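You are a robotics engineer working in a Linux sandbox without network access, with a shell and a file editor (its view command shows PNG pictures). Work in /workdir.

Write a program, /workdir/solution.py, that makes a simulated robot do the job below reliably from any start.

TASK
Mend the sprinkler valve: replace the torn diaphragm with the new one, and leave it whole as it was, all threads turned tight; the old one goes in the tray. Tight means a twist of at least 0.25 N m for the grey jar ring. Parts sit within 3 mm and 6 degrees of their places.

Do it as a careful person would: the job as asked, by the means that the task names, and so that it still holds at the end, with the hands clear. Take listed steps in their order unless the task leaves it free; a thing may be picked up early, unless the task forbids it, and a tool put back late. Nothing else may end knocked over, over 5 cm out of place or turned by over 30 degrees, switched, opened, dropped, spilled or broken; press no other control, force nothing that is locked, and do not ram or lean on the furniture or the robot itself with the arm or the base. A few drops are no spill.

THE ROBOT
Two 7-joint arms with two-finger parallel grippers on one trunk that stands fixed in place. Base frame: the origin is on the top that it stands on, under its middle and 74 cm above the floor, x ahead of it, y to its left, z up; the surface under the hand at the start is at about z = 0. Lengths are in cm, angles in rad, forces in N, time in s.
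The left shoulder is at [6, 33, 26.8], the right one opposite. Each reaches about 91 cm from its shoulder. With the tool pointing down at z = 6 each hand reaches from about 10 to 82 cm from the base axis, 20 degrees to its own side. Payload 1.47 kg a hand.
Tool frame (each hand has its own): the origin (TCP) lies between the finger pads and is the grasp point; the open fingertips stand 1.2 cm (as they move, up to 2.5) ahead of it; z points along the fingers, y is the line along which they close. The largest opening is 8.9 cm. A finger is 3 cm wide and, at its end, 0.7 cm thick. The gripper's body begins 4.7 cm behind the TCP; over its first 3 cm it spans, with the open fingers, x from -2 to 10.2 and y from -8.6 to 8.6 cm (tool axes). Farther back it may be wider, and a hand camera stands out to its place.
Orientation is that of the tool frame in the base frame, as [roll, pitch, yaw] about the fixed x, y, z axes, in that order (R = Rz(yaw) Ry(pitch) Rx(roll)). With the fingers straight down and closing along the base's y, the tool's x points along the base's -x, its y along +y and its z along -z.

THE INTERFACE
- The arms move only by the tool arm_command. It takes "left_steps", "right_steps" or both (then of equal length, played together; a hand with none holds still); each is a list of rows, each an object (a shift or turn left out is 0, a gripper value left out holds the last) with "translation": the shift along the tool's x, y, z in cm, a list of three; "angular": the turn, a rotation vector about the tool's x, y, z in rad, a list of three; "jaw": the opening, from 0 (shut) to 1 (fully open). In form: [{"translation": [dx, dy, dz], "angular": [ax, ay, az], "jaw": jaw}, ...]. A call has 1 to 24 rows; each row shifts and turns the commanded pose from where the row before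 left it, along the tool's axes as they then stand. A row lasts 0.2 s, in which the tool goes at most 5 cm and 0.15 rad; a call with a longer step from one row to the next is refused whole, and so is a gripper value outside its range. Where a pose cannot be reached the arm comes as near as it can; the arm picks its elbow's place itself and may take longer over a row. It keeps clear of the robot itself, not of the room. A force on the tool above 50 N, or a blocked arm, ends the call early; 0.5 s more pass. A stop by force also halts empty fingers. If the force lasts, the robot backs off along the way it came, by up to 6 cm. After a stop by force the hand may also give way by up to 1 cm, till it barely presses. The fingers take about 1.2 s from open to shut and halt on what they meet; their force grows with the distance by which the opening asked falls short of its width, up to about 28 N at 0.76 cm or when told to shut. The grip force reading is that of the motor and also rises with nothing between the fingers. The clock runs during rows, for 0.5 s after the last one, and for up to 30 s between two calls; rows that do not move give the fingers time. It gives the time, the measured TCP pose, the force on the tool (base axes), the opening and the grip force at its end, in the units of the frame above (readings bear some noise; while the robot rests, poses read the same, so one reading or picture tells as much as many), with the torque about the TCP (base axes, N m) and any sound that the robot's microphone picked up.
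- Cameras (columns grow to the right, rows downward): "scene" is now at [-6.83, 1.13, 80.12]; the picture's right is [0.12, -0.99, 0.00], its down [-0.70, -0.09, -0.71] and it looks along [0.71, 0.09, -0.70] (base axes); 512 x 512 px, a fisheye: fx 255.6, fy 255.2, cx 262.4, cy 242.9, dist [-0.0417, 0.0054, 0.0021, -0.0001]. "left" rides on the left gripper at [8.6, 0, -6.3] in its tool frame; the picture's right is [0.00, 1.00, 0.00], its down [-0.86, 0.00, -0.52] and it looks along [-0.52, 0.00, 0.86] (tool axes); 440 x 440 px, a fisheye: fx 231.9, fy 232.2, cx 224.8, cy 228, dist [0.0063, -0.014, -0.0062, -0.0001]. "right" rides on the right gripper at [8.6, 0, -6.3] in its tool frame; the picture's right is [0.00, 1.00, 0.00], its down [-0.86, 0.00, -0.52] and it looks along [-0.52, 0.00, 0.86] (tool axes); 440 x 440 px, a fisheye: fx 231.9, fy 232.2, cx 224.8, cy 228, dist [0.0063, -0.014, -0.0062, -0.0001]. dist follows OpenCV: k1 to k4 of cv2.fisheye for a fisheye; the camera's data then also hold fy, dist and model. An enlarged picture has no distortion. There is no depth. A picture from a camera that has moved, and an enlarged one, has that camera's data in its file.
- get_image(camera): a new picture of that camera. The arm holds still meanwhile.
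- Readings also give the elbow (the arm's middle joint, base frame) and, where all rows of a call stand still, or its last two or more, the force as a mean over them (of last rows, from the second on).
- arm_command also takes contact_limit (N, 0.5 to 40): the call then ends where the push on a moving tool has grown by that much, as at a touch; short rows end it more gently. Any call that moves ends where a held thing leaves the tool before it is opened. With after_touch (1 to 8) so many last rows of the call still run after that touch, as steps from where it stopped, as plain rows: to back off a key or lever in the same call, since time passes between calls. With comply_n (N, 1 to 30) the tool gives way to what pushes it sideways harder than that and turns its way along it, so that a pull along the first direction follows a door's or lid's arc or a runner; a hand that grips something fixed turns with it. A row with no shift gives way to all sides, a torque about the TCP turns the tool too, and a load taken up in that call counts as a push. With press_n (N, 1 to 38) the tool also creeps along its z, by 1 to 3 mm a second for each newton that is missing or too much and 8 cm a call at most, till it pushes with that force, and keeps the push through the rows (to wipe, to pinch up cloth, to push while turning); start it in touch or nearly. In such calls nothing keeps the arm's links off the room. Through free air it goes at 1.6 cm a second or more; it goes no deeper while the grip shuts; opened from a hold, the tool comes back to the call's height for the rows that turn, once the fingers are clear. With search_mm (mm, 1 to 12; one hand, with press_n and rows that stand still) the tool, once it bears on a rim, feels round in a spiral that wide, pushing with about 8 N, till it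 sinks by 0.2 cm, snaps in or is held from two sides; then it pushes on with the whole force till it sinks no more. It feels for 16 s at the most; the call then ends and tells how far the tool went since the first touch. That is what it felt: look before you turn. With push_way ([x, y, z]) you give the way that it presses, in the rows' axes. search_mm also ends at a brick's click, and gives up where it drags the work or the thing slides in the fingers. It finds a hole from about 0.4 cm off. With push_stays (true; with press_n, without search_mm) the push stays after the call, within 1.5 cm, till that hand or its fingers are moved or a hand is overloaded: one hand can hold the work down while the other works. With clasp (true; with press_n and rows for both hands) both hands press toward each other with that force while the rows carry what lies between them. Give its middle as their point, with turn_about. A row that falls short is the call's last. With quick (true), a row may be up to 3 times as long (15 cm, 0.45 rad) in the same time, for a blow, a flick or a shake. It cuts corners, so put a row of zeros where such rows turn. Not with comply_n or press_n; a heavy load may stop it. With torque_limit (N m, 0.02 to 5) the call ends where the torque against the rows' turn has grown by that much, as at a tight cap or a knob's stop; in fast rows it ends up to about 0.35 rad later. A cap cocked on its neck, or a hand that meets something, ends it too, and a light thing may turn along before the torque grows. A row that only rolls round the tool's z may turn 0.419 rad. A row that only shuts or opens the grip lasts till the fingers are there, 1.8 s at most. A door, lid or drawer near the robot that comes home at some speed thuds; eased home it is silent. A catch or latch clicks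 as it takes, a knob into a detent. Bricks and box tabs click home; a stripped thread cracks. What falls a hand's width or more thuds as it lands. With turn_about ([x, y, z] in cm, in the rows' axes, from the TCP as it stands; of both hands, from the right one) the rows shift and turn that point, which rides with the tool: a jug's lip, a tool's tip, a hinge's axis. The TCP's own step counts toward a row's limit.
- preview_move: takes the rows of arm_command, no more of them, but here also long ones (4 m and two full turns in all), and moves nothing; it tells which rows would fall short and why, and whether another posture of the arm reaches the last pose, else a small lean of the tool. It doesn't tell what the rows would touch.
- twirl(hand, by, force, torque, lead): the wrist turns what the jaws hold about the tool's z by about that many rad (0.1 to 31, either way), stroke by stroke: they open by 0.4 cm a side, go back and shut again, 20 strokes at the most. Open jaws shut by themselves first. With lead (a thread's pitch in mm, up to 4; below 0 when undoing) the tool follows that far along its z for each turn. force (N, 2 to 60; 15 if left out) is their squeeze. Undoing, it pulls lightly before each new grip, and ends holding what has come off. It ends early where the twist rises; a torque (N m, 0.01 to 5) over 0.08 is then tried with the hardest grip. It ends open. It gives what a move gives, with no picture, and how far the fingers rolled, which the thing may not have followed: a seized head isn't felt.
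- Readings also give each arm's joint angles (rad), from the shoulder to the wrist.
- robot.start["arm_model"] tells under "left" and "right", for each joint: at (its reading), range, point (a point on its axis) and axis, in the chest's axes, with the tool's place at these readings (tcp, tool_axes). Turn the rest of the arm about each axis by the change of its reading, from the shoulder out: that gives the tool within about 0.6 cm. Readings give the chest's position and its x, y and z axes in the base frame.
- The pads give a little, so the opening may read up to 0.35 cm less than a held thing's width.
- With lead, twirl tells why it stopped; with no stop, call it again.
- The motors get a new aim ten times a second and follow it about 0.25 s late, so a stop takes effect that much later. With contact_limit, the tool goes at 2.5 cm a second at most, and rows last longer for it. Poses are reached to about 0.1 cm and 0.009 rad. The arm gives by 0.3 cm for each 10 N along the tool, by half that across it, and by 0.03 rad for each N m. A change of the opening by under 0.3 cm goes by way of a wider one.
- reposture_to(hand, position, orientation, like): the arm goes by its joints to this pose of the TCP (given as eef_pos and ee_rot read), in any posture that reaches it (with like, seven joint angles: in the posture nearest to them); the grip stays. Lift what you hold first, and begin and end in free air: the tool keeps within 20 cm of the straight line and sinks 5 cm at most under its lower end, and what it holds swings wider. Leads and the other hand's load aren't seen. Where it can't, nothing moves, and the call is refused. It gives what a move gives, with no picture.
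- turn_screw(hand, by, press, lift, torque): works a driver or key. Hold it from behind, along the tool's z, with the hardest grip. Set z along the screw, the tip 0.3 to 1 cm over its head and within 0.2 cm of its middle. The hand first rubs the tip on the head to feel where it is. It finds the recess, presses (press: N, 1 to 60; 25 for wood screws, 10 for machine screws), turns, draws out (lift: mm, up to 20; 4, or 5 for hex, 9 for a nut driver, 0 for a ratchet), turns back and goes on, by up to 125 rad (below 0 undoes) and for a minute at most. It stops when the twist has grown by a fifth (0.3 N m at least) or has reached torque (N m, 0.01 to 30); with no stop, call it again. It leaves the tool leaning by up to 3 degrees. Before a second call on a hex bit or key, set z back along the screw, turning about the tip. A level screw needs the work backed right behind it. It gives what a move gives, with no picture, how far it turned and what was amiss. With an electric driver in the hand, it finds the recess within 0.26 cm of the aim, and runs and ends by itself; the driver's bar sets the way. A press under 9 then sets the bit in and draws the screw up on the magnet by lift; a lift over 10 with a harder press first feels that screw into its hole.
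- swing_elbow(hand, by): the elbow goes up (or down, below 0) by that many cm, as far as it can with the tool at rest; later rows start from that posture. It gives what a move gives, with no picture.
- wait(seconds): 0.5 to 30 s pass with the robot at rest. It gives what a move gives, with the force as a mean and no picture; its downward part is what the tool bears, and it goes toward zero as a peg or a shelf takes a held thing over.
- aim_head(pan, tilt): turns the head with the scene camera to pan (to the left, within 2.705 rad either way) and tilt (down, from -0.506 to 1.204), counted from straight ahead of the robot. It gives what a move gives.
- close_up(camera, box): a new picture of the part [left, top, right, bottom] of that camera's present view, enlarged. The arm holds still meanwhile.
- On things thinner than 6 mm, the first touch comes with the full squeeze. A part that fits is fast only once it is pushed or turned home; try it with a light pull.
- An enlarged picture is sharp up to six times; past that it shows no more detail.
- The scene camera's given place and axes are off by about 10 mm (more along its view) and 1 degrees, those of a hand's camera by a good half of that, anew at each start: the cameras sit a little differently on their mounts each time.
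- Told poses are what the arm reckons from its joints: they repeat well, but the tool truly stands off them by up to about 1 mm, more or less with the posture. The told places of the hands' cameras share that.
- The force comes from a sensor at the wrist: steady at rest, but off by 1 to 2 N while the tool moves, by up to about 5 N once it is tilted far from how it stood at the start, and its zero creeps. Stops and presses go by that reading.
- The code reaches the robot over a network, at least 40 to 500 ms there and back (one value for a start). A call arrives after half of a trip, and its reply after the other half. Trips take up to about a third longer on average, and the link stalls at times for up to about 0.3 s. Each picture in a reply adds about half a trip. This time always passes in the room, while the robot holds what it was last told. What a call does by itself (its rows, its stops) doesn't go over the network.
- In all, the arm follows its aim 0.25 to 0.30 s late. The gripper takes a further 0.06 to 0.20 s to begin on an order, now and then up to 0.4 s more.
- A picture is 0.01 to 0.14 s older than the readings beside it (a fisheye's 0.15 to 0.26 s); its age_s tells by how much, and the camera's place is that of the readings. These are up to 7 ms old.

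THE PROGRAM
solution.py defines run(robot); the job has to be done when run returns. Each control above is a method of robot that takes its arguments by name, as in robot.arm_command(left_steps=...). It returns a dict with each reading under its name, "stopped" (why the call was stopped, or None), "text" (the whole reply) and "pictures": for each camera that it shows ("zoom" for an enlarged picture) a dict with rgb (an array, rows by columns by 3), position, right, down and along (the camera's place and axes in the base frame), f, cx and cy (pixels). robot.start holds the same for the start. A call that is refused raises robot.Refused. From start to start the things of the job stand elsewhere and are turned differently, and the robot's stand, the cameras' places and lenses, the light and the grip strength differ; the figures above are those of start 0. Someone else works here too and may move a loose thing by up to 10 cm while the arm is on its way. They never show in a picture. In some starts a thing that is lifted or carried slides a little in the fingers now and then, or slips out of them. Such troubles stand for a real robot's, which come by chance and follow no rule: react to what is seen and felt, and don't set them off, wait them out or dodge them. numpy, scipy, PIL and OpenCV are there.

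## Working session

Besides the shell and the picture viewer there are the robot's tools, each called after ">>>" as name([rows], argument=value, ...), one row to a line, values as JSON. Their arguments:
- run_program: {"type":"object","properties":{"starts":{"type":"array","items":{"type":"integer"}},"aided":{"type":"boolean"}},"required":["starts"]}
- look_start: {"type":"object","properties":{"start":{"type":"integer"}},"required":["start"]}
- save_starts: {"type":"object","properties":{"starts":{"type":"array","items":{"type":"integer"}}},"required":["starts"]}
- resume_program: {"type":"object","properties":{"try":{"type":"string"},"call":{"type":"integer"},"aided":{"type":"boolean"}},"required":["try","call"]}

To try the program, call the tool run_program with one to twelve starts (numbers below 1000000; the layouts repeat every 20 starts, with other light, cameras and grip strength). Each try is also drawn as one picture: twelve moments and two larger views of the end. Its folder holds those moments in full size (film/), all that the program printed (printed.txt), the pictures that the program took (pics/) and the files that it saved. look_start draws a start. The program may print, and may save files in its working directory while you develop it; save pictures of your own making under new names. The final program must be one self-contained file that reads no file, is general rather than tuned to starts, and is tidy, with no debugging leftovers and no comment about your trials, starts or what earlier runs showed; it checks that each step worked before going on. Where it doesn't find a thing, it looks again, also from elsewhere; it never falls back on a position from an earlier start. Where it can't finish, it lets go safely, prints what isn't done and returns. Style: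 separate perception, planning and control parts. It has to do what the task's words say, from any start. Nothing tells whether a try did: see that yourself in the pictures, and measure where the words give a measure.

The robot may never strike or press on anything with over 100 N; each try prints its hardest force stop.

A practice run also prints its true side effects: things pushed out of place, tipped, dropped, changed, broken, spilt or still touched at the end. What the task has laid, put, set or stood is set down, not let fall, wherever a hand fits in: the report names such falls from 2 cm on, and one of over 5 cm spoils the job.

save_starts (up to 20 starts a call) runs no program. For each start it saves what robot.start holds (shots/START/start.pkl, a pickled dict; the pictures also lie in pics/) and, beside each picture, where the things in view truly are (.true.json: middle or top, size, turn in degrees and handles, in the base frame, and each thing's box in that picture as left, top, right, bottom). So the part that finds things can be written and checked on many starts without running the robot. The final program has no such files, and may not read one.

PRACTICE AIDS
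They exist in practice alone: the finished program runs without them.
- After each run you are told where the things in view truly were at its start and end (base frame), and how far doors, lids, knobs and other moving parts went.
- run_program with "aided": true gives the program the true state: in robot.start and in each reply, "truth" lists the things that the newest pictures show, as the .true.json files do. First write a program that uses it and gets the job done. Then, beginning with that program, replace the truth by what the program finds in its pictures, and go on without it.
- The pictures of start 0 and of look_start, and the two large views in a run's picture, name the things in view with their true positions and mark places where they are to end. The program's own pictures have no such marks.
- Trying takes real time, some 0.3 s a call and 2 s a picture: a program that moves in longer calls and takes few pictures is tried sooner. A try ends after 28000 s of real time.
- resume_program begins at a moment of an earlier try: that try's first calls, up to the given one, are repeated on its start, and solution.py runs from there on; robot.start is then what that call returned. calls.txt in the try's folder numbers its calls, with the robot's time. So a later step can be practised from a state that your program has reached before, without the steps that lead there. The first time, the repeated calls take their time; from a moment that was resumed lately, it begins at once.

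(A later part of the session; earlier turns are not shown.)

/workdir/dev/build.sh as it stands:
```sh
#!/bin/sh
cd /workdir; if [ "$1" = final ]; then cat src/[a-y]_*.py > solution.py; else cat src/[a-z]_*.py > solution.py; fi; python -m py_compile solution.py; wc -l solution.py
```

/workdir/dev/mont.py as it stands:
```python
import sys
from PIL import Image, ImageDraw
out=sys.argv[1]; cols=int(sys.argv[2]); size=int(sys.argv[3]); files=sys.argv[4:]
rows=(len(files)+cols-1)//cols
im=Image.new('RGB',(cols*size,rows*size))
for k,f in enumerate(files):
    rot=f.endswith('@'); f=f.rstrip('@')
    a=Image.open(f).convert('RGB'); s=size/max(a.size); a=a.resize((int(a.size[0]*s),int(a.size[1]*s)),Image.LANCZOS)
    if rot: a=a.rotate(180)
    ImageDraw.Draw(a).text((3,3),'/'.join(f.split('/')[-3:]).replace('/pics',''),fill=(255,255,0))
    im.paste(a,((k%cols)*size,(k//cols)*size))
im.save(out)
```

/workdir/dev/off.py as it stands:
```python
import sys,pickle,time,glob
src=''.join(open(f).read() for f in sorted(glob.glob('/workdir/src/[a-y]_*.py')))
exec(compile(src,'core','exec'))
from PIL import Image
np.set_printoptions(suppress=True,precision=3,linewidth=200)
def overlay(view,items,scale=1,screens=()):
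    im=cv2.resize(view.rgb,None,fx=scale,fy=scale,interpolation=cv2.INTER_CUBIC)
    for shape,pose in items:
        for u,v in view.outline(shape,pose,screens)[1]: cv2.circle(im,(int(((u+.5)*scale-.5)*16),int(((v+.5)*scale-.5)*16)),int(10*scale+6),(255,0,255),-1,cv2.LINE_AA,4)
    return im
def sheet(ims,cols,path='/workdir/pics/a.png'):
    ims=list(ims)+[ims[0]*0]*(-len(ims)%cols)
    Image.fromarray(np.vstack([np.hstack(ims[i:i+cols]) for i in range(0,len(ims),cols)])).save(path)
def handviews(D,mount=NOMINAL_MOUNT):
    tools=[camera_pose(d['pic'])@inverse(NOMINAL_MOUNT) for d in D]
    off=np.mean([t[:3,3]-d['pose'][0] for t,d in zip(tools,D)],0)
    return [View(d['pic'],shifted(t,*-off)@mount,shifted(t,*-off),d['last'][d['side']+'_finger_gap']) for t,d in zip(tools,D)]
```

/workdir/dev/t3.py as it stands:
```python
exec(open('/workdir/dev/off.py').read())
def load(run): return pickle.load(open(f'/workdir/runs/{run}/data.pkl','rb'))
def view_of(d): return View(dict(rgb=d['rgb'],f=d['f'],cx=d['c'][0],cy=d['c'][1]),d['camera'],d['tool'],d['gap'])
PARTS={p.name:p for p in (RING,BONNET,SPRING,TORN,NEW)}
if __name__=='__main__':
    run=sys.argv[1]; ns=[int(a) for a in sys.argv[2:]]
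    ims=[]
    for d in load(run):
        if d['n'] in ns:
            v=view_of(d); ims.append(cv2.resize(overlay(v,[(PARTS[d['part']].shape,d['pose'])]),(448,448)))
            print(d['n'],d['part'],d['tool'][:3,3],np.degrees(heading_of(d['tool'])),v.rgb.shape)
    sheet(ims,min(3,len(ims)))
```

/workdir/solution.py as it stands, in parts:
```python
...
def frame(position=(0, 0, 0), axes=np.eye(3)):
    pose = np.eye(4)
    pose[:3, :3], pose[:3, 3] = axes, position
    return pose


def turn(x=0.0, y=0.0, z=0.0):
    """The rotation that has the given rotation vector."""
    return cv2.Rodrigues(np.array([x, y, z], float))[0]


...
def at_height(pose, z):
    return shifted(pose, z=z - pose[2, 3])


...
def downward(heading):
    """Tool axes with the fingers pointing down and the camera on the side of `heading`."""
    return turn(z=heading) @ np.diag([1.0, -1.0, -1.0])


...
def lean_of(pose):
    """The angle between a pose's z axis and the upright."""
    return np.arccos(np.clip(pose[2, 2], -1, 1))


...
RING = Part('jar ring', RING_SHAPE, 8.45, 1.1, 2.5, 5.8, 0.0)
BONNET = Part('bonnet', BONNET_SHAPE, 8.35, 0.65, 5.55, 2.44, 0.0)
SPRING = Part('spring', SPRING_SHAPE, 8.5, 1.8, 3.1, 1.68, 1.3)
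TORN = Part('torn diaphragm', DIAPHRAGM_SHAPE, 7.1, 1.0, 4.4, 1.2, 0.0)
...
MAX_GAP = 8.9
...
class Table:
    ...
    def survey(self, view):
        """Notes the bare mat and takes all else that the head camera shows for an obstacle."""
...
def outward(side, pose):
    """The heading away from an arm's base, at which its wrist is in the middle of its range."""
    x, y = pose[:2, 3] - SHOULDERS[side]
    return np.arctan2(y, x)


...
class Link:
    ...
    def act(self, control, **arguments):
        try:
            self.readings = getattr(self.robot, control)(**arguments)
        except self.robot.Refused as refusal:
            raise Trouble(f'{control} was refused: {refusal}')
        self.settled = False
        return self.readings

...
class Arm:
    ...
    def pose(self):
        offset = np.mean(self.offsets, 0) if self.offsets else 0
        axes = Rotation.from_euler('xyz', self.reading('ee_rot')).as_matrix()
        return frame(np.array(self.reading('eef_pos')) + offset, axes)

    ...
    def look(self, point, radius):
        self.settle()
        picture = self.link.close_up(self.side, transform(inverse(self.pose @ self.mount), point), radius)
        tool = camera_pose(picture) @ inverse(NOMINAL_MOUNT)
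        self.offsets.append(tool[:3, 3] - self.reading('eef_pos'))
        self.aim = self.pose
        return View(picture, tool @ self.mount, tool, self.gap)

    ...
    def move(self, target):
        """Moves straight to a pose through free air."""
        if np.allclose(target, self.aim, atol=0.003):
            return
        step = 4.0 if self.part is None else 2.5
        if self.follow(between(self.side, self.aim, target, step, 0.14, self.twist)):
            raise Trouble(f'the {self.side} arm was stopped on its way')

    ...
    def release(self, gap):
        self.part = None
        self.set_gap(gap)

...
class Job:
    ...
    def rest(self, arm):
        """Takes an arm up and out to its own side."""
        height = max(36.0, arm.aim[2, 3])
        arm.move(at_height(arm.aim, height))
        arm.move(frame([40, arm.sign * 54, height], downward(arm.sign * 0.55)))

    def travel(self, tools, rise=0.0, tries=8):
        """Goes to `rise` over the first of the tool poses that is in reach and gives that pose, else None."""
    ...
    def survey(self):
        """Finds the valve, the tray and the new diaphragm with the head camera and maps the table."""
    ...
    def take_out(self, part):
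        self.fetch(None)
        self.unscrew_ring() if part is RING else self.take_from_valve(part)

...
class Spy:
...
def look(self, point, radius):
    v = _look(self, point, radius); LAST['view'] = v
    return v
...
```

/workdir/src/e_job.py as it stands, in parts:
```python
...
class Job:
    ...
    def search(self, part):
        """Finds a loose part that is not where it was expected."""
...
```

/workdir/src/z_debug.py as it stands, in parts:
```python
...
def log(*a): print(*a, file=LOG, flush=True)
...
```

```bash
cd /workdir; cat > dev/odd.py <<'E'
import sys,re,glob
for f in sorted(glob.glob(f'/workdir/runs/{sys.argv[1]}*/log.txt')):
    print('==',f.split('/')[-2])
    for l in open(f):
        m=re.search(r' d \[([^\]]*)\]',l); big=m and max(abs(float(x)) for x in m.group(1).split())>(0.2 if 'held' in l else 0.9)
        sup=re.search(r'held .* (askew|slid) (\S+)',l)
        if big or (sup and float(sup.group(2))<0.55) or any(k in l for k in (' NO ','!!','press_n','left the tool','search','short','calibrate right','Traceback','Error','NOTE')) and 'preview' not in l: print(l.rstrip()[:int(sys.argv[2]) if len(sys.argv)>2 else 190])
E
python dev/odd.py 023
```

```text
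== 023_start10
  !! take_from_valve Trouble the fingers did not get down to the torn diaphragm
  #209 t326.0 left {'press_n': 6, 'comply_n': 1} [27.5, 10.99, 11.34] F [-0.8, 0.9, 6.2] gap 1.21
  #306 t465.3 left {'press_n': 6, 'comply_n': 1} [27.48, 10.99, 10.88] F [0.3, -0.6, 4.3] gap 5.81
== 023_start11
  #312 t413.5 left {'press_n': 6, 'comply_n': 1} [22.5, 6.0, 10.99] F [1.0, -0.3, 4.0] gap 5.8
== 023_start12
  #248 t368.7 left {} [43.05, 11.37, 17.97] F [0.6, 0.9, -0.3] gap 0.0  the held thing left the tool; the commanded pose is now the measured one
  !! insert Dropped the bonnet slipped out of the fingers
#250 t371.6 search bonnet
  #256 sight bonnet OK 0.88 [44.16 10.74  0.  ] d [ 1.24 -0.73  0.  ] lean [-0.  0.] TRUE [44.2, 10.7] foot 0.0 tilt 0
== 023_start13
  #104 held jar ring slid 0.75 [20.5   6.01  6.21] d [-0.   -0.01  0.21] lean [-0.09  0.12] TRUE [20.4, 6.0] foot 6.1 tilt 1
  #195 sight new diaphragm NO 0.44 [24.17 -3.9   0.  ] d [-0.    0.09 -0.  ] lean [0. 0.] TRUE [24.1, -3.9] foot 0.0 tilt 2
  #229 held spring slid 0.54 [32.7   6.11 12.1 ] d [ 0.    0.   -0.01] lean [0.05 0.35] TRUE [32.6, 6.0] foot 12.1 tilt 0
  #310 t432.6 left {'press_n': 6, 'comply_n': 1} [32.54, 6.0, 11.19] F [1.3, -1.5, 4.0] gap 5.77
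  #314 held jar ring slid 0.77 [32.51  6.14  9.38] d [-0.    0.    0.38] lean [0.03 0.16] TRUE [32.4, 6.1] foot 9.4 tilt 0
  #318 t443.4 left {'press_n': 6, 'comply_n': 1} [32.55, 5.98, 11.19] F [1.0, -1.2, 3.8] gap 5.77
== 023_start14
  #301 t423.1 left {'press_n': 6, 'comply_n': 1} [27.4, 11.08, 10.91] F [0.7, 0.2, 4.0] gap 5.83
== 023_start16
  #225 t327.6 left {'press_n': 6, 'comply_n': 1} [22.53, 5.89, 11.44] F [0.2, 1.1, 5.7] gap 1.7
== 023_start17
  #150 sight torn diaphragm NO 0.47 [32.39  5.89  7.1 ] d [-0.03  0.08  0.  ] lean [-0. -0.] TRUE [32.5, 6.0] foot 7.1 tilt 0
== 023_start2
  #269 t460.7 left {'press_n': 6, 'comply_n': 1} [27.52, 15.94, 13.8] F [0.1, -0.9, 3.9] gap 2.45
  #299 t509.6 left {'press_n': 6, 'comply_n': 1} [27.48, 15.95, 10.88] F [-0.5, -0.8, 4.7] gap 5.81
== 023_start3
  #185 held new diaphragm askew 0.77 [27.33 15.67 10.15] d [0.09 0.02 0.6 ] lean [-0.26  0.47] TRUE [27.4, 15.9] foot 10.1 tilt 0
  #247 held bonnet slid 0.87 [27.34 15.84 12.08] d [0.   0.03 0.34] lean [-0.17  0.13] TRUE [27.4, 16.0] foot 12.0 tilt 0
== 023_start6
  !! take_from_valve Trouble the fingers did not get down to the torn diaphragm
== 023_start8
  #193 t270.5 left {'press_n': 6, 'comply_n': 1} [22.56, 15.88, 11.47] F [0.4, 0.8, 7.2] gap 1.2
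== 023_start9
  #277 sight jar ring NO 0.36 [20.62  5.99  0.  ] d [0.05 0.03 0.  ] lean [-0. -0.] TRUE [20.6, 5.9] foot 0.0 tilt 0
```

```bash
cd /workdir && grep -B3 -A3 '!!' runs/023_start10/log.txt runs/023_start6/log.txt | cut -c1-220; grep -c right runs/023*/log.txt; grep -A12 'pick_up new' runs/023_start16/log.txt | cut -c1-200;  grep -A32 'pick_up jar' runs/023_start13/log.txt | cut -c1-200; python dev/t3.py 023_start9 277 273 280
```

```text
runs/023_start10/log.txt-  #143 sight spring OK 0.73 [35.98  6.99 -0.  ] d [-0.    0.01 -0.  ] lean [-0. -0.] TRUE [35.8, 7.1] foot 0.0 tilt 0
runs/023_start10/log.txt-#143 t232.8 take_from_valve torn diaphragm
runs/023_start10/log.txt-  #148 t242.3 left {'contact_limit': 6} [27.56, 10.96, 11.41] F [0.0, 0.2, 0.5] gap 2.84  the force on the tool changed by as muc
runs/023_start10/log.txt:  !! take_from_valve Trouble the fingers did not get down to the torn diaphragm
runs/023_start10/log.txt-#148 t242.3 take_from_valve torn diaphragm
runs/023_start10/log.txt-  #156 sight torn diaphragm OK 0.68 [27.66 10.91  7.1 ] d [0.02 0.05 0.  ] lean [0. 0.] TRUE [27.5, 11.1] foot 7.1 tilt 0
runs/023_start10/log.txt-#157 t254.0 find_tray
--
runs/023_start6/log.txt-  #141 sight spring OK 0.7 [43.01 24.49 -0.  ] d [-0.02  0.05 -0.  ] lean [0. 0.] TRUE [42.8, 24.6] foot 0.0 tilt 0
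runs/023_start6/log.txt-#141 t212.7 take_from_valve torn diaphragm
runs/023_start6/log.txt-  #146 t223.2 left {'contact_limit': 6} [32.45, 15.96, 11.45] F [-0.2, 0.7, 0.5] gap 2.75  the force on the tool changed by as muc
runs/023_start6/log.txt:  !! take_from_valve Trouble the fingers did not get down to the torn diaphragm
runs/023_start6/log.txt-#146 t223.2 take_from_valve torn diaphragm
runs/023_start6/log.txt-  #154 sight torn diaphragm OK 0.6 [32.61 15.97  7.1 ] d [-0.04  0.03  0.  ] lean [-0.  0.] TRUE [32.5, 16.0] foot 7.1 tilt 0
runs/023_start6/log.txt-#155 t234.0 find_tray
runs/023_start10/log.txt:0
runs/023_start11/log.txt:0
runs/023_start12/log.txt:0
runs/023_start13/log.txt:0
runs/023_start14/log.txt:0
runs/023_start16/log.txt:0
runs/023_start17/log.txt:0
runs/023_start2/log.txt:0
runs/023_start3/log.txt:0
runs/023_start6/log.txt:0
runs/023_start8/log.txt:0
runs/023_start9/log.txt:0
#168 t255.1 pick_up new diaphragm
  #174 sight new diaphragm OK 0.82 [  6.91 -12.23   0.  ] d [-0.24  0.2   0.  ] lean [ 0. -0.] TRUE [6.9, -12.4] foot 0.0 tilt 0
  #178 sight new diaphragm OK 0.7 [  6.87 -12.23   0.  ] d [-0.03  0.    0.  ] lean [ 0. -0.] TRUE [6.9, -12.4] foot 0.0 tilt 0
  #181 sight new diaphragm OK 0.49 [  6.85 -12.22   0.  ] d [-0.02  0.01  0.  ] lean [ 0. -0.] TRUE [6.9, -12.4] foot 0.0 tilt 0
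#181 t270.3 insert
  #186 held new diaphragm askew 0.67 [22.4   6.06 11.03] d [ 0.03 -0.   -0.09] lean [ 0.59 -1.42] TRUE [22.4, 5.9] foot 10.9 tilt 0
  #190 held new diaphragm slid 0.68 [22.6   6.1   8.61] d [ 0. -0. -0.] lean [-0.2  -0.15] TRUE [22.6, 6.0] foot 8.5 tilt 1
#191 t282.7 line_up [22.52  6.11  7.1 ]
    err [0. 0.] z 8.6
  #195 t289.4 left {'contact_limit': 2.5} [22.45, 6.12, 11.41] F [0.1, 0.2, 0.0] gap 1.18  the force on the tool changed by as muc
  #199 sight new diaphragm OK 0.8 [22.54  6.15  7.16] d [0.02 0.03 0.06] lean [-0.31  0.07] TRUE [22.5, 6.1] foot 7.1 tilt 0
#199 t293.2 pick_up spring
  #205 sight spring OK 0.72 [32.1  22.02 -0.  ] d [-0.01 -0.02 -0.  ] lean [ 0. -0.] TRUE [32.1, 21.9] foot 0.0 tilt 0
#275 t384.7 pick_up jar ring
  #281 sight jar ring OK 0.71 [20.52  5.92  0.  ] d [0.01 0.01 0.  ] lean [ 0. -0.] TRUE [20.4, 5.9] foot 0.0 tilt 0
  #285 sight jar ring OK 0.68 [20.48  5.98  0.  ] d [-0.05  0.06  0.  ] lean [ 0. -0.] TRUE [20.4, 5.9] foot 0.0 tilt 0
  #288 sight jar ring OK 0.67 [20.51  6.    0.  ] d [0.04 0.02 0.  ] lean [ 0. -0.] TRUE [20.4, 5.9] foot 0.0 tilt 0
#288 t400.7 insert
  #293 held jar ring askew 0.77 [32.63  5.89 15.88] d [ 0.11 -0.01 -0.08] lean [-0.5   0.35] TRUE [32.5, 5.9] foot 15.8 tilt 0
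  #297 held jar ring slid 0.73 [32.72  6.07 10.  ] d [-0. -0. -0.] lean [0.04 0.17] TRUE [32.6, 6.1] foot 9.9 tilt 0
#298 t415.9 line_up [32.64  6.02  8.45]
    err [-0.02 -0.05] z 10.08
  #309 t429.9 left {'contact_limit': 2.5} [32.54, 5.99, 11.19] F [0.5, -0.6, 0.5] gap 5.77  the force on the tool changed by as muc
  #310 t432.6 left {'press_n': 6, 'comply_n': 1} [32.54, 6.0, 11.19] F [1.3, -1.5, 4.0] gap 5.77 
  #314 held jar ring slid 0.77 [32.51  6.14  9.38] d [-0.    0.    0.38] lean [0.03 0.16] TRUE [32.4, 6.1] foot 9.4 tilt 0
#315 t437.1 line_up [32.64  6.02  8.45]
    err [-0.01 -0.03] z 10.03
  #317 t440.7 left {'contact_limit': 2.5} [32.57, 5.95, 11.97] F [0.6, -0.7, -0.1] gap 5.77  the force on the tool changed by as muc
  #318 t443.4 left {'press_n': 6, 'comply_n': 1} [32.55, 5.98, 11.19] F [1.0, -1.2, 3.8] gap 5.77 
  #322 sight jar ring OK 0.75 [32.67  5.99  8.52] d [ 0.03 -0.03  0.07] lean [-0.23  0.3 ] TRUE [32.5, 6.0] foot 8.5 tilt 0
#322 t447.3 screw_ring
  #354 t509.4 left {'torque_limit': 0.12} [32.49, 6.03, 10.21] F [1.1, -0.3, 0.1] gap 5.85  the torque grew by the amount asked; the commanded pose is now the measured one
  #358 t527.0 left {'hand': 'left', 'by': 4, 'force': 30, 'torque': 0.45, 'lead': 2.5} [32.41, 6.04, 10.18] F [0.8, -0.8, 0.3] gap 7.28 the twist at the wrist rose to the torque asked for fingers roll
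  #362 sight jar ring OK 0.74 [32.69  6.01  7.76] d [ 0.05 -0.    0.06] lean [-0.32  0.13] TRUE [32.5, 6.0] foot 7.7 tilt 0
277 jar ring [20.537  5.964  2.43 ] -147.85311002939545 (440, 440, 3)
```

View /workdir/pics/a.png

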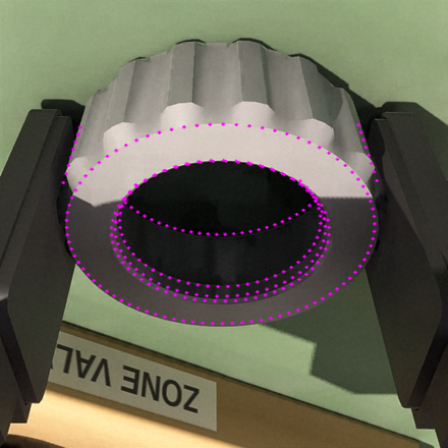

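```bash
cd /workdir && cat > dev/exp_tumble.py <<'E'

def true_of(robot, name):
    for t in LAST.get('truth') or []:
        if name.split()[-1] in t['name'] and name.split()[0] in t['name']: return t
def run(robot):
    robot = Spy(robot); job = Job(robot); OUT = []
    rng = np.random.default_rng(int(abs(robot.start['left_eef_pos'][0]) * 1000 + robot.start['pictures']['left']['f'] * 10))
    try:
        job.survey(); arm = job.arm
        spots = [[34, -7], [41, -1], [40, -10], [31, 0]]
        for k, part in enumerate((RING, BONNET, SPRING, TORN)):
            job.take_out(part)
            spot = frame([*spots[k], 0]); h = outward('left', spot)
            tilt = np.radians({RING: rng.uniform(110, 135), BONNET: rng.uniform(70, 110), SPRING: rng.uniform(60, 100), TORN: rng.uniform(70, 130)}[part])
            arm.move(at_height(arm.aim, 26)); arm.move(frame([*spots[k], 26], downward(h)))
            try:
                arm.move(frame([*spots[k], 24], downward(h) @ turn(y=tilt)))
                arm.move(frame([*spots[k], 17 if tilt < 1.7 else 20], downward(h) @ turn(y=tilt)))
            except FellShort: pass
            log('drop', part.name, arm.pose[:3, 3], np.degrees(lean_of(arm.pose @ arm.grip)))
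            arm.release(MAX_GAP); job.link.act('wait', seconds=3)
            arm.move(at_height(arm.aim, 28)); arm.move(frame([*spots[k], 28], downward(h)))
            job.rest(arm); job.link.robot.get_image(camera='scene')
            t = true_of(robot, part.name); log(t)
        for part in (RING, BONNET, SPRING, TORN):
            job.link.robot.get_image(camera='scene')
            t = true_of(robot, part.name)
            if t is None or t['centre'][2] < 0: continue
            c = np.array(t['centre'])
            for twist, z, back in ((0, 20, 4), (1.5, 14, 0), (-1.5, 14, 0), (2.4, 17, 4), (0.3, 10, 0)):
                axes = downward(outward('left', frame(c)) + twist)
                if job.travel([frame([*(c - back * axes[:, 0])[:2], z], axes)]) is None: continue
                v = arm.look(c, max(part.shape.radius, part.shape.height / 2) + 2.5)
                DATA.append(dict(n=robot.n, part=part.name, rgb=v.rgb, f=v.f, c=v.centre, camera=v.camera, tool=v.tool, gap=arm.gap, pose=frame(c), held=False, valve=arm.valve, inside=[], truth=LAST.get('truth'), t=t))
            job.rest(arm)
    except Exception: log(traceback.format_exc())
    finally: pickle.dump(DATA, open('data.pkl', 'wb'))
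E
dev/build.sh; cat dev/exp_tumble.py >> solution.py
```

```text
1430 solution.py
```

>>> run_program(starts=[5,25,2,22], aided=true)

```text
start 5: the program ran to its end; ended at 432 s after 255 calls; force stops 0; side effects: zv worn was dropped, not set down; picture: runs/024_start5/film.png
truly, at the start (base frame, cm): new diaphragm middle [39.7, 10.6, 1.6], turned 137.0 degrees; green valve bonnet middle [32.5, 21.0, 11.1], turned -90.0 degrees; grey jar ring middle [32.5, 21.0, 8.7], turned -90.0 degrees; scrap tray top [19.6, -2.8, 0.4], turned 130.0 degrees; valve leaflet middle [55.8, 17.5, 13.3], turned -96.0 degrees; orange grommet middle [38.0, -15.0, 1.9], turned -90.0 degrees; saddle washer middle [32.5, -15.0, 1.7], turned -90.0 degrees; washer board middle [32.5, -15.0, 0.8], turned -90.0 degrees; saddle bolt middle [38.5, -22.5, 1.5], turned -90.0 degrees; saddle washer middle [27.0, -15.0, 1.7], turned -90.0 degrees; tray middle [19.6, -2.8, 1.2], turned 130.0 degrees
truly, at the end (base frame, cm): new diaphragm middle [39.7, 10.6, 1.6], turned 137.0 degrees; valve spring middle [56.7, 3.7, 1.1], turned 84.0 degrees; green valve bonnet middle [24.8, 26.1, 1.9], turned 172.0 degrees; grey jar ring middle [38.4, -14.2, 1.8], turned 98.0 degrees; torn diaphragm middle [32.7, -3.2, 1.6], turned -106.0 degrees; scrap tray top [17.3, -4.0, 0.4], turned 114.0 degrees; drilled pipe middle [42.6, -44.0, 2.5], turned -90.0 degrees; saddle leaflet middle [60.9, -44.0, 13.3], turned -90.0 degrees; pipe rest middle [42.5, -44.0, 1.1], turned -90.0 degrees; saddle outlet middle [27.5, -63.0, 2.2], turned -90.0 degrees; saddle bolt middle [38.5, -28.0, 1.5], turned -90.0 degrees

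start 25: the program ran to its end; ended at 154 s after 94 calls; force stops 0; side effects: zv bonnet is still touched; zv ring is still touched; picture: runs/024_start25/film.png
truly, at the start (base frame, cm): new diaphragm middle [39.7, 10.6, 1.6], turned 137.0 degrees; green valve bonnet middle [32.5, 21.0, 11.1], turned -90.0 degrees; grey jar ring middle [32.5, 21.0, 8.7], turned -90.0 degrees; scrap tray top [19.6, -2.8, 0.4], turned 130.0 degrees; valve leaflet middle [55.8, 17.5, 13.3], turned -96.0 degrees; orange grommet middle [38.0, -15.0, 1.9], turned -90.0 degrees; saddle washer middle [32.5, -15.0, 1.7], turned -90.0 degrees; washer board middle [32.5, -15.0, 0.8], turned -90.0 degrees; saddle washer middle [27.0, -15.0, 1.7], turned -90.0 degrees; saddle bolt middle [38.5, -22.5, 1.5], turned -90.0 degrees; tray middle [19.6, -2.8, 1.2], turned 130.0 degrees; saddle bolt middle [38.5, -28.0, 1.5], turned -90.0 degrees; lower saddle half middle [27.5, -24.5, 1.0], turned -90.0 degrees
truly, at the end (base frame, cm): new diaphragm middle [39.7, 10.6, 1.6], turned 137.0 degrees; green valve bonnet middle [32.0, 20.3, 11.7], turned -89.0 degrees; grey jar ring middle [34.8, -7.9, 25.5], turned 5.0 degrees; scrap tray top [19.6, -2.8, 0.4], turned 130.0 degrees; saddle washer middle [32.5, -15.0, 1.7], turned -90.0 degrees; orange grommet middle [38.0, -15.0, 1.9], turned -90.0 degrees; saddle washer middle [27.0, -15.0, 1.7], turned -90.0 degrees; washer board middle [32.5, -15.0, 0.8], turned -90.0 degrees; tray middle [19.6, -2.8, 1.2], turned 130.0 degrees; saddle bolt middle [38.5, -22.5, 1.5], turned -90.0 degrees; lower saddle half middle [27.5, -24.5, 1.0], turned -90.0 degrees; saddle bolt middle [38.5, -28.0, 1.5], turned -90.0 degrees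; drilled pipe middle [42.6, -44.0, 2.5], turned -90.0 degrees; saddle leaflet middle [60.9, -44.0, 13.3], turned -90.0 degrees; valve leaflet middle [55.8, 17.5, 13.3], turned -96.0 degrees; pipe rest middle [42.5, -44.0, 1.1], turned -90.0 degrees

start 2: the program ran to its end; ended at 176 s after 93 calls; force stops 0; side effects: none; picture: runs/024_start2/film.png
truly, at the start (base frame, cm): new diaphragm middle [8.5, 6.4, 1.6], turned 159.0 degrees; green valve bonnet middle [27.5, 16.0, 11.1], turned -90.0 degrees; grey jar ring middle [27.5, 16.0, 8.7], turned -90.0 degrees; scrap tray top [17.5, -6.9, 0.4], turned 148.0 degrees; valve leaflet middle [46.4, 21.7, 13.3], turned -80.0 degrees; orange grommet middle [33.0, -20.0, 1.9], turned -90.0 degrees; saddle washer middle [27.5, -20.0, 1.7], turned -90.0 degrees; washer board middle [27.5, -20.0, 0.8], turned -90.0 degrees; tray middle [17.5, -6.9, 1.2], turned 148.0 degrees; saddle bolt middle [33.5, -27.5, 1.5], turned -90.0 degrees; saddle washer middle [22.0, -20.0, 1.7], turned -90.0 degrees
truly, at the end (base frame, cm): new diaphragm middle [8.5, 6.4, 1.6], turned 159.0 degrees; green valve bonnet middle [27.5, 16.0, 11.2], turned -90.0 degrees; grey jar ring middle [38.3, -12.7, 1.0], turned -51.0 degrees; scrap tray top [17.5, -6.9, 0.4], turned 148.0 degrees; saddle leaflet middle [55.9, -49.0, 13.3], turned -90.0 degrees; orange grommet middle [33.0, -20.0, 1.9], turned -90.0 degrees; saddle washer middle [27.5, -20.0, 1.7], turned -90.0 degrees; drilled pipe middle [37.6, -49.0, 2.5], turned -90.0 degrees; washer board middle [27.5, -20.0, 0.8], turned -90.0 degrees; tray middle [17.5, -6.9, 1.2], turned 148.0 degrees; pipe rest middle [37.5, -49.0, 1.1], turned -90.0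 degrees; saddle bolt middle [33.5, -27.5, 1.5], turned -90.0 degrees; valve leaflet middle [46.4, 21.7, 13.3], turned -80.0 degrees; lower saddle half middle [22.5, -29.5, 1.0], turned -90.0 degrees; saddle bolt middle [33.5, -33.0, 1.5], turned -90.0 degrees; saddle outlet middle [22.5, -68.0, 2.2], turned -90.0 degrees

start 22: the program ran to its end; ended at 165 s after 88 calls; force stops 0; side effects: zv ring is still touched; zv bonnet is still touched; picture: runs/024_start22/film.png
truly, at the start (base frame, cm): new diaphragm middle [8.5, 6.4, 1.6], turned 159.0 degrees; green valve bonnet middle [27.5, 16.0, 11.1], turned -90.0 degrees; grey jar ring middle [27.5, 16.0, 8.7], turned -90.0 degrees; scrap tray top [17.5, -6.9, 0.4], turned 148.0 degrees; valve leaflet middle [46.4, 21.7, 13.3], turned -80.0 degrees; orange grommet middle [33.0, -20.0, 1.9], turned -90.0 degrees; saddle washer middle [27.5, -20.0, 1.7], turned -90.0 degrees
truly, at the end (base frame, cm): new diaphragm middle [8.5, 6.4, 1.6], turned 159.0 degrees; green valve bonnet middle [27.6, 16.0, 11.2], turned -89.0 degrees; grey jar ring middle [34.0, -8.0, 25.7], turned 157.0 degrees; scrap tray top [17.5, -6.9, 0.4], turned 148.0 degrees; orange grommet middle [33.0, -20.0, 1.9], turned -90.0 degrees; washer board middle [27.5, -20.0, 0.8], turned -90.0 degrees; tray middle [17.5, -6.9, 1.2], turned 148.0 degrees; saddle bolt middle [33.5, -27.5, 1.5], turned -90.0 degrees; saddle leaflet middle [55.9, -49.0, 13.3], turned -90.0 degrees; drilled pipe middle [37.6, -49.0, 2.5], turned -90.0 degrees; lower saddle half middle [22.5, -29.5, 1.0], turned -90.0 degrees; valve leaflet middle [46.4, 21.7, 13.3], turned -80.0 degrees; saddle bolt middle [33.5, -33.0, 1.5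], turned -90.0 degrees; pipe rest middle [37.5, -49.0, 1.1], turned -90.0 degrees; saddle outlet middle [22.5, -68.0, 2.2], turned -90.0 degrees
```

```bash
cd /workdir && for r in 5 25 2 22; do grep -v "contact_limit': 5" runs/024_start$r/log.txt | grep -v '^    \|File' | cut -c1-260 | tail -n +3 | head -24; done
```

```text
#37 t49.4 unscrew_ring
  #98 t160.2 left {} [34.33, -7.05, 24.39] F [-0.3, -0.4, -0.6] gap 5.77  left hand out of reach, approached as far as the arm can: row 11 (row 11: joint 5 at its end (1 is at the shoulder); short by 0.0 cm and 0.052 rad)
drop jar ring [34.31 -6.95 24.44] 84.68635215827494
  #99 t161.7 left {} [34.33, -7.05, 24.39] F [-0.1, -0.3, -0.3] gap 8.88  heard: thud
{'name': 'grey jar ring', 'centre': [38.4, -14.2, 1.8], 'size': [5.9, 5.9, 2.0], 'yaw': 98.0, 'tilt': 0, 'foot_top_z': [0.8, 2.8]}
#105 t175.6 take_from_valve bonnet
  #113 sight bonnet OK 0.78 [32.46 21.07  8.35] d [ 0.01 -0.05  0.  ] lean [-0. -0.] TRUE [32.5, 21.0] foot 8.3 tilt 0
drop bonnet [41.02 -0.94 16.98] 86.17320105864685
{'name': 'green valve bonnet', 'centre': [24.8, 26.1, 1.9], 'size': [4.8, 4.8, 5.7], 'yaw': 172.0, 'tilt': 105, 'foot_top_z': [-1.2, 5.0]}
#125 t216.8 take_from_valve spring
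  #133 sight spring OK 0.75 [32.42 21.14  8.5 ] d [-0.03  0.03  0.  ] lean [-0.  0.] TRUE [32.5, 21.0] foot 8.5 tilt 0
drop spring [ 39.79 -10.01  16.99] 82.16357231828333
  #139 t245.2 left {} [39.81, -10.08, 16.93] F [-0.3, 0.1, -0.3] gap 8.84  heard: thud
{'name': 'valve spring', 'centre': [56.7, 3.7, 1.1], 'size': [1.7, 1.7, 2.2], 'yaw': 84.0, 'tilt': 90, 'foot_top_z': [0.1, 2.2]}
#145 t260.0 take_from_valve torn diaphragm
  #153 sight torn diaphragm OK 0.49 [32.4  21.14  7.1 ] d [-0.05  0.02  0.  ] lean [-0.  0.] TRUE [32.5, 21.0] foot 7.1 tilt 0
  #157 t282.4 left {} [31.12, -0.09, 24.19] F [0.0, 0.4, -0.3] gap 1.15  left hand out of reach, approached as far as the arm can: row 12 (row 12: joint 6 at its end (1 is at the shoulder); short by 0.2 cm and 0.087 rad)
drop torn diaphragm [31.11  0.01 24.24] 86.63186267665893
  #158 t284.5 left {} [31.17, -0.11, 24.14] F [-0.1, 0.4, -0.3] gap 8.84  heard: thud
{'name': 'torn diaphragm', 'centre': [32.7, -3.2, 1.6], 'size': [4.1, 4.1, 3.2], 'yaw': -106.0, 'tilt': 0, 'foot_top_z': [0.0, 3.2]}
#39 t51.8 unscrew_ring
  #94 t153.9 left {} [34.06, -6.79, 24.97] F [0.0, 0.2, -0.5] gap 5.76  the arm was blocked (forearm on something outside); the commanded pose is now the measured one the left forearm leant on something, up to 108 N hardest press of base, trunk or arm so far: 
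Traceback (most recent call last):
<run_path>.Trouble: the left arm was stopped on its way

#39 t61.7 unscrew_ring
  #88 t163.8 left {} [33.94, -7.0, 24.45] F [0.9, 0.1, -0.3] gap 5.81  left hand out of reach, approached as far as the arm can: row 13 (row 13: joint 6 at its end (1 is at the shoulder); short by 0.1 cm and 0.105 rad) the left wrist leant on something, up to 
drop jar ring [34.09 -7.01 24.5 ] 94.49386638387121
  #89 t165.5 left {} [33.93, -6.96, 24.58] F [0.7, 0.2, 0.1] gap 8.87  the left wrist leant on something, up to 59 N heard: thud hardest press of base, trunk or arm so far: 59 N
  #91 t170.4 left {} [33.96, -7.07, 27.74] F [0.5, 0.2, -0.2] gap 8.87  the left wrist leant on something, up to 58 N hardest press of base, trunk or arm so far: 59 N
  #92 t173.8 left {} [33.91, -7.08, 27.86] F [-0.6, 0.2, -0.4] gap 8.87  hardest press of base, trunk or arm so far: 59 N
  #93 t175.6 left {} [33.87, -7.01, 31.78] F [-0.3, 0.1, 0.1] gap 8.87  left hand out of reach, approached as far as the arm can: row 2 (row 2: joint 6, 7 at its end (1 is at the shoulder); short by 4.1 cm and 0.0 rad) hardest press of base, trunk or arm so fa
Traceback (most recent call last):
<run_path>.FellShort: the left arm fell short

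#39 t61.1 unscrew_ring
  #88 t165.2 left {} [33.27, -6.88, 25.11] F [-2.1, -1.8, 0.8] gap 5.76  the arm was blocked (forearm on something outside); the commanded pose is now the measured one the left forearm leant on something, up to 40 N
Traceback (most recent call last):
<run_path>.Trouble: the left arm was stopped on its way
```

```bash
cd /workdir && python - <<'E'
import pickle,numpy as np
np.set_printoptions(suppress=True,precision=2)
s=pickle.load(open('shots/0/start.pkl','rb')); m=s['arm_model']['left']
print(m.keys() if isinstance(m,dict) else type(m))
for k,v in m.items():
    if isinstance(v,list) and isinstance(v[0],dict):
        for j in v: print(j)
    else: print(k,v)
print(s['left_elbow'],s['chest position'])
E
python dev/mont.py pics/a.png 3 448 runs/024_start25/film/1[01]*.png runs/024_start22/film/11*.png
```

```text
dict_keys(['at', 'range', 'point', 'axis', 'slides', 'tcp', 'tool_axes'])
at [1.13342, -0.7559, -0.4468, 2.16124, -0.30212, 1.6797, -2.37661]
range [[-3.05433, 3.05433], [-2.02458, 2.05949], [-3.05433, 3.05433], [-0.05236, 3.15905], [-3.05433, 3.05433], [-1.65806, 3.10669], [-3.05433, 3.05433]]
point [[6.0, 33.0, 0.0], [6.0, 33.0, 0.0], [-2.51, 51.21, 21.32], [1.0, 49.05, 24.57], [26.6, 27.72, 35.65], [26.6, 27.72, 35.65], [32.09, 22.45, 25.95]]
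axis [[0.0, 0.0, -1.0], [0.9059, 0.4235, 0.0], [0.2905, -0.6214, -0.7276], [0.6838, 0.6667, -0.2964], [-0.7177, 0.6878, -0.1088], [0.6919, 0.722, -0.0006], [0.0003, 0.0005, 1.0]]
slides [False, False, False, False, False, False, False]
tcp [32.08, 22.45, 10.97]
tool_axes [[-1.0, -0.0007, 0.0003], [-0.0007, 1.0, -0.0005], [-0.0003, -0.0005, -1.0]]
[1.0, 49.0, 51.41] [-0.0, -0.01, 26.79]
```

View /workdir/pics/a.png

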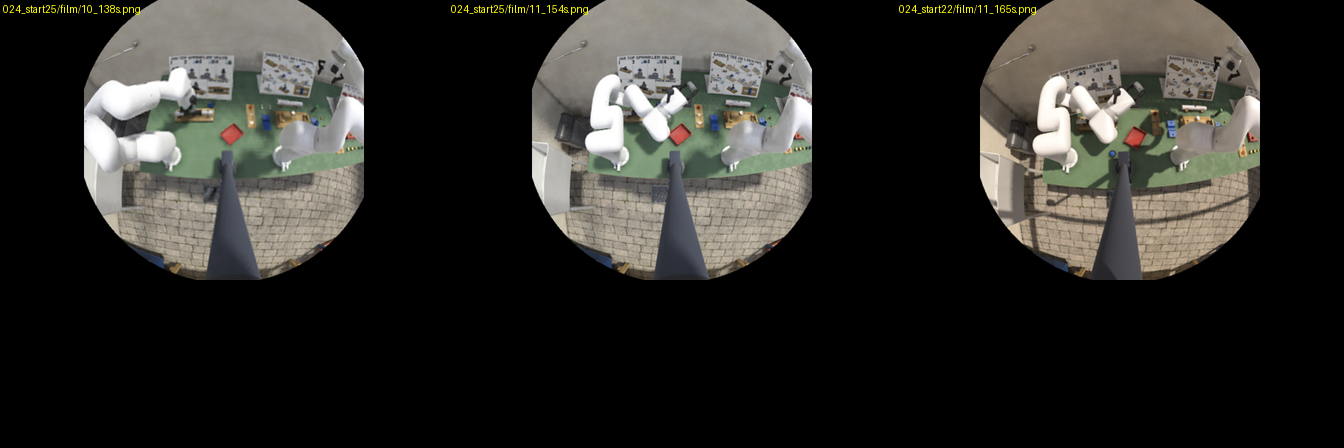

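```bash
cd /workdir
cat > dev/t6.py <<'E'
exec(open('/workdir/dev/t3.py').read().split("if __name__")[0])
ims=[]
for d in load('024_start5'):
    if 't' in d: ims.append(cv2.resize(d['rgb'],(268,268),interpolation=cv2.INTER_AREA)); print(d['n'],d['part'],d['tool'][:3,3])
sheet(ims,5)
E
python dev/t6.py
```

```text
170 jar ring [ 36.148 -11.053  19.928]
175 jar ring [ 38.431 -14.174  13.951]
180 jar ring [ 38.264 -14.187  14.003]
186 jar ring [ 37.864 -18.149  16.991]
191 jar ring [ 38.422 -14.14    9.984]
199 bonnet [21.052 27.404 19.995]
205 bonnet [24.811 26.127 13.975]
211 bonnet [24.741 26.138 14.013]
218 bonnet [26.692 22.453 16.985]
223 bonnet [24.761 26.099  9.996]
232 torn diaphragm [30.356  0.117 19.901]
237 torn diaphragm [32.716 -3.243 14.005]
242 torn diaphragm [32.66  -3.264 14.033]
248 torn diaphragm [32.263 -7.207 16.887]
253 torn diaphragm [32.716 -3.245 10.07 ]
```

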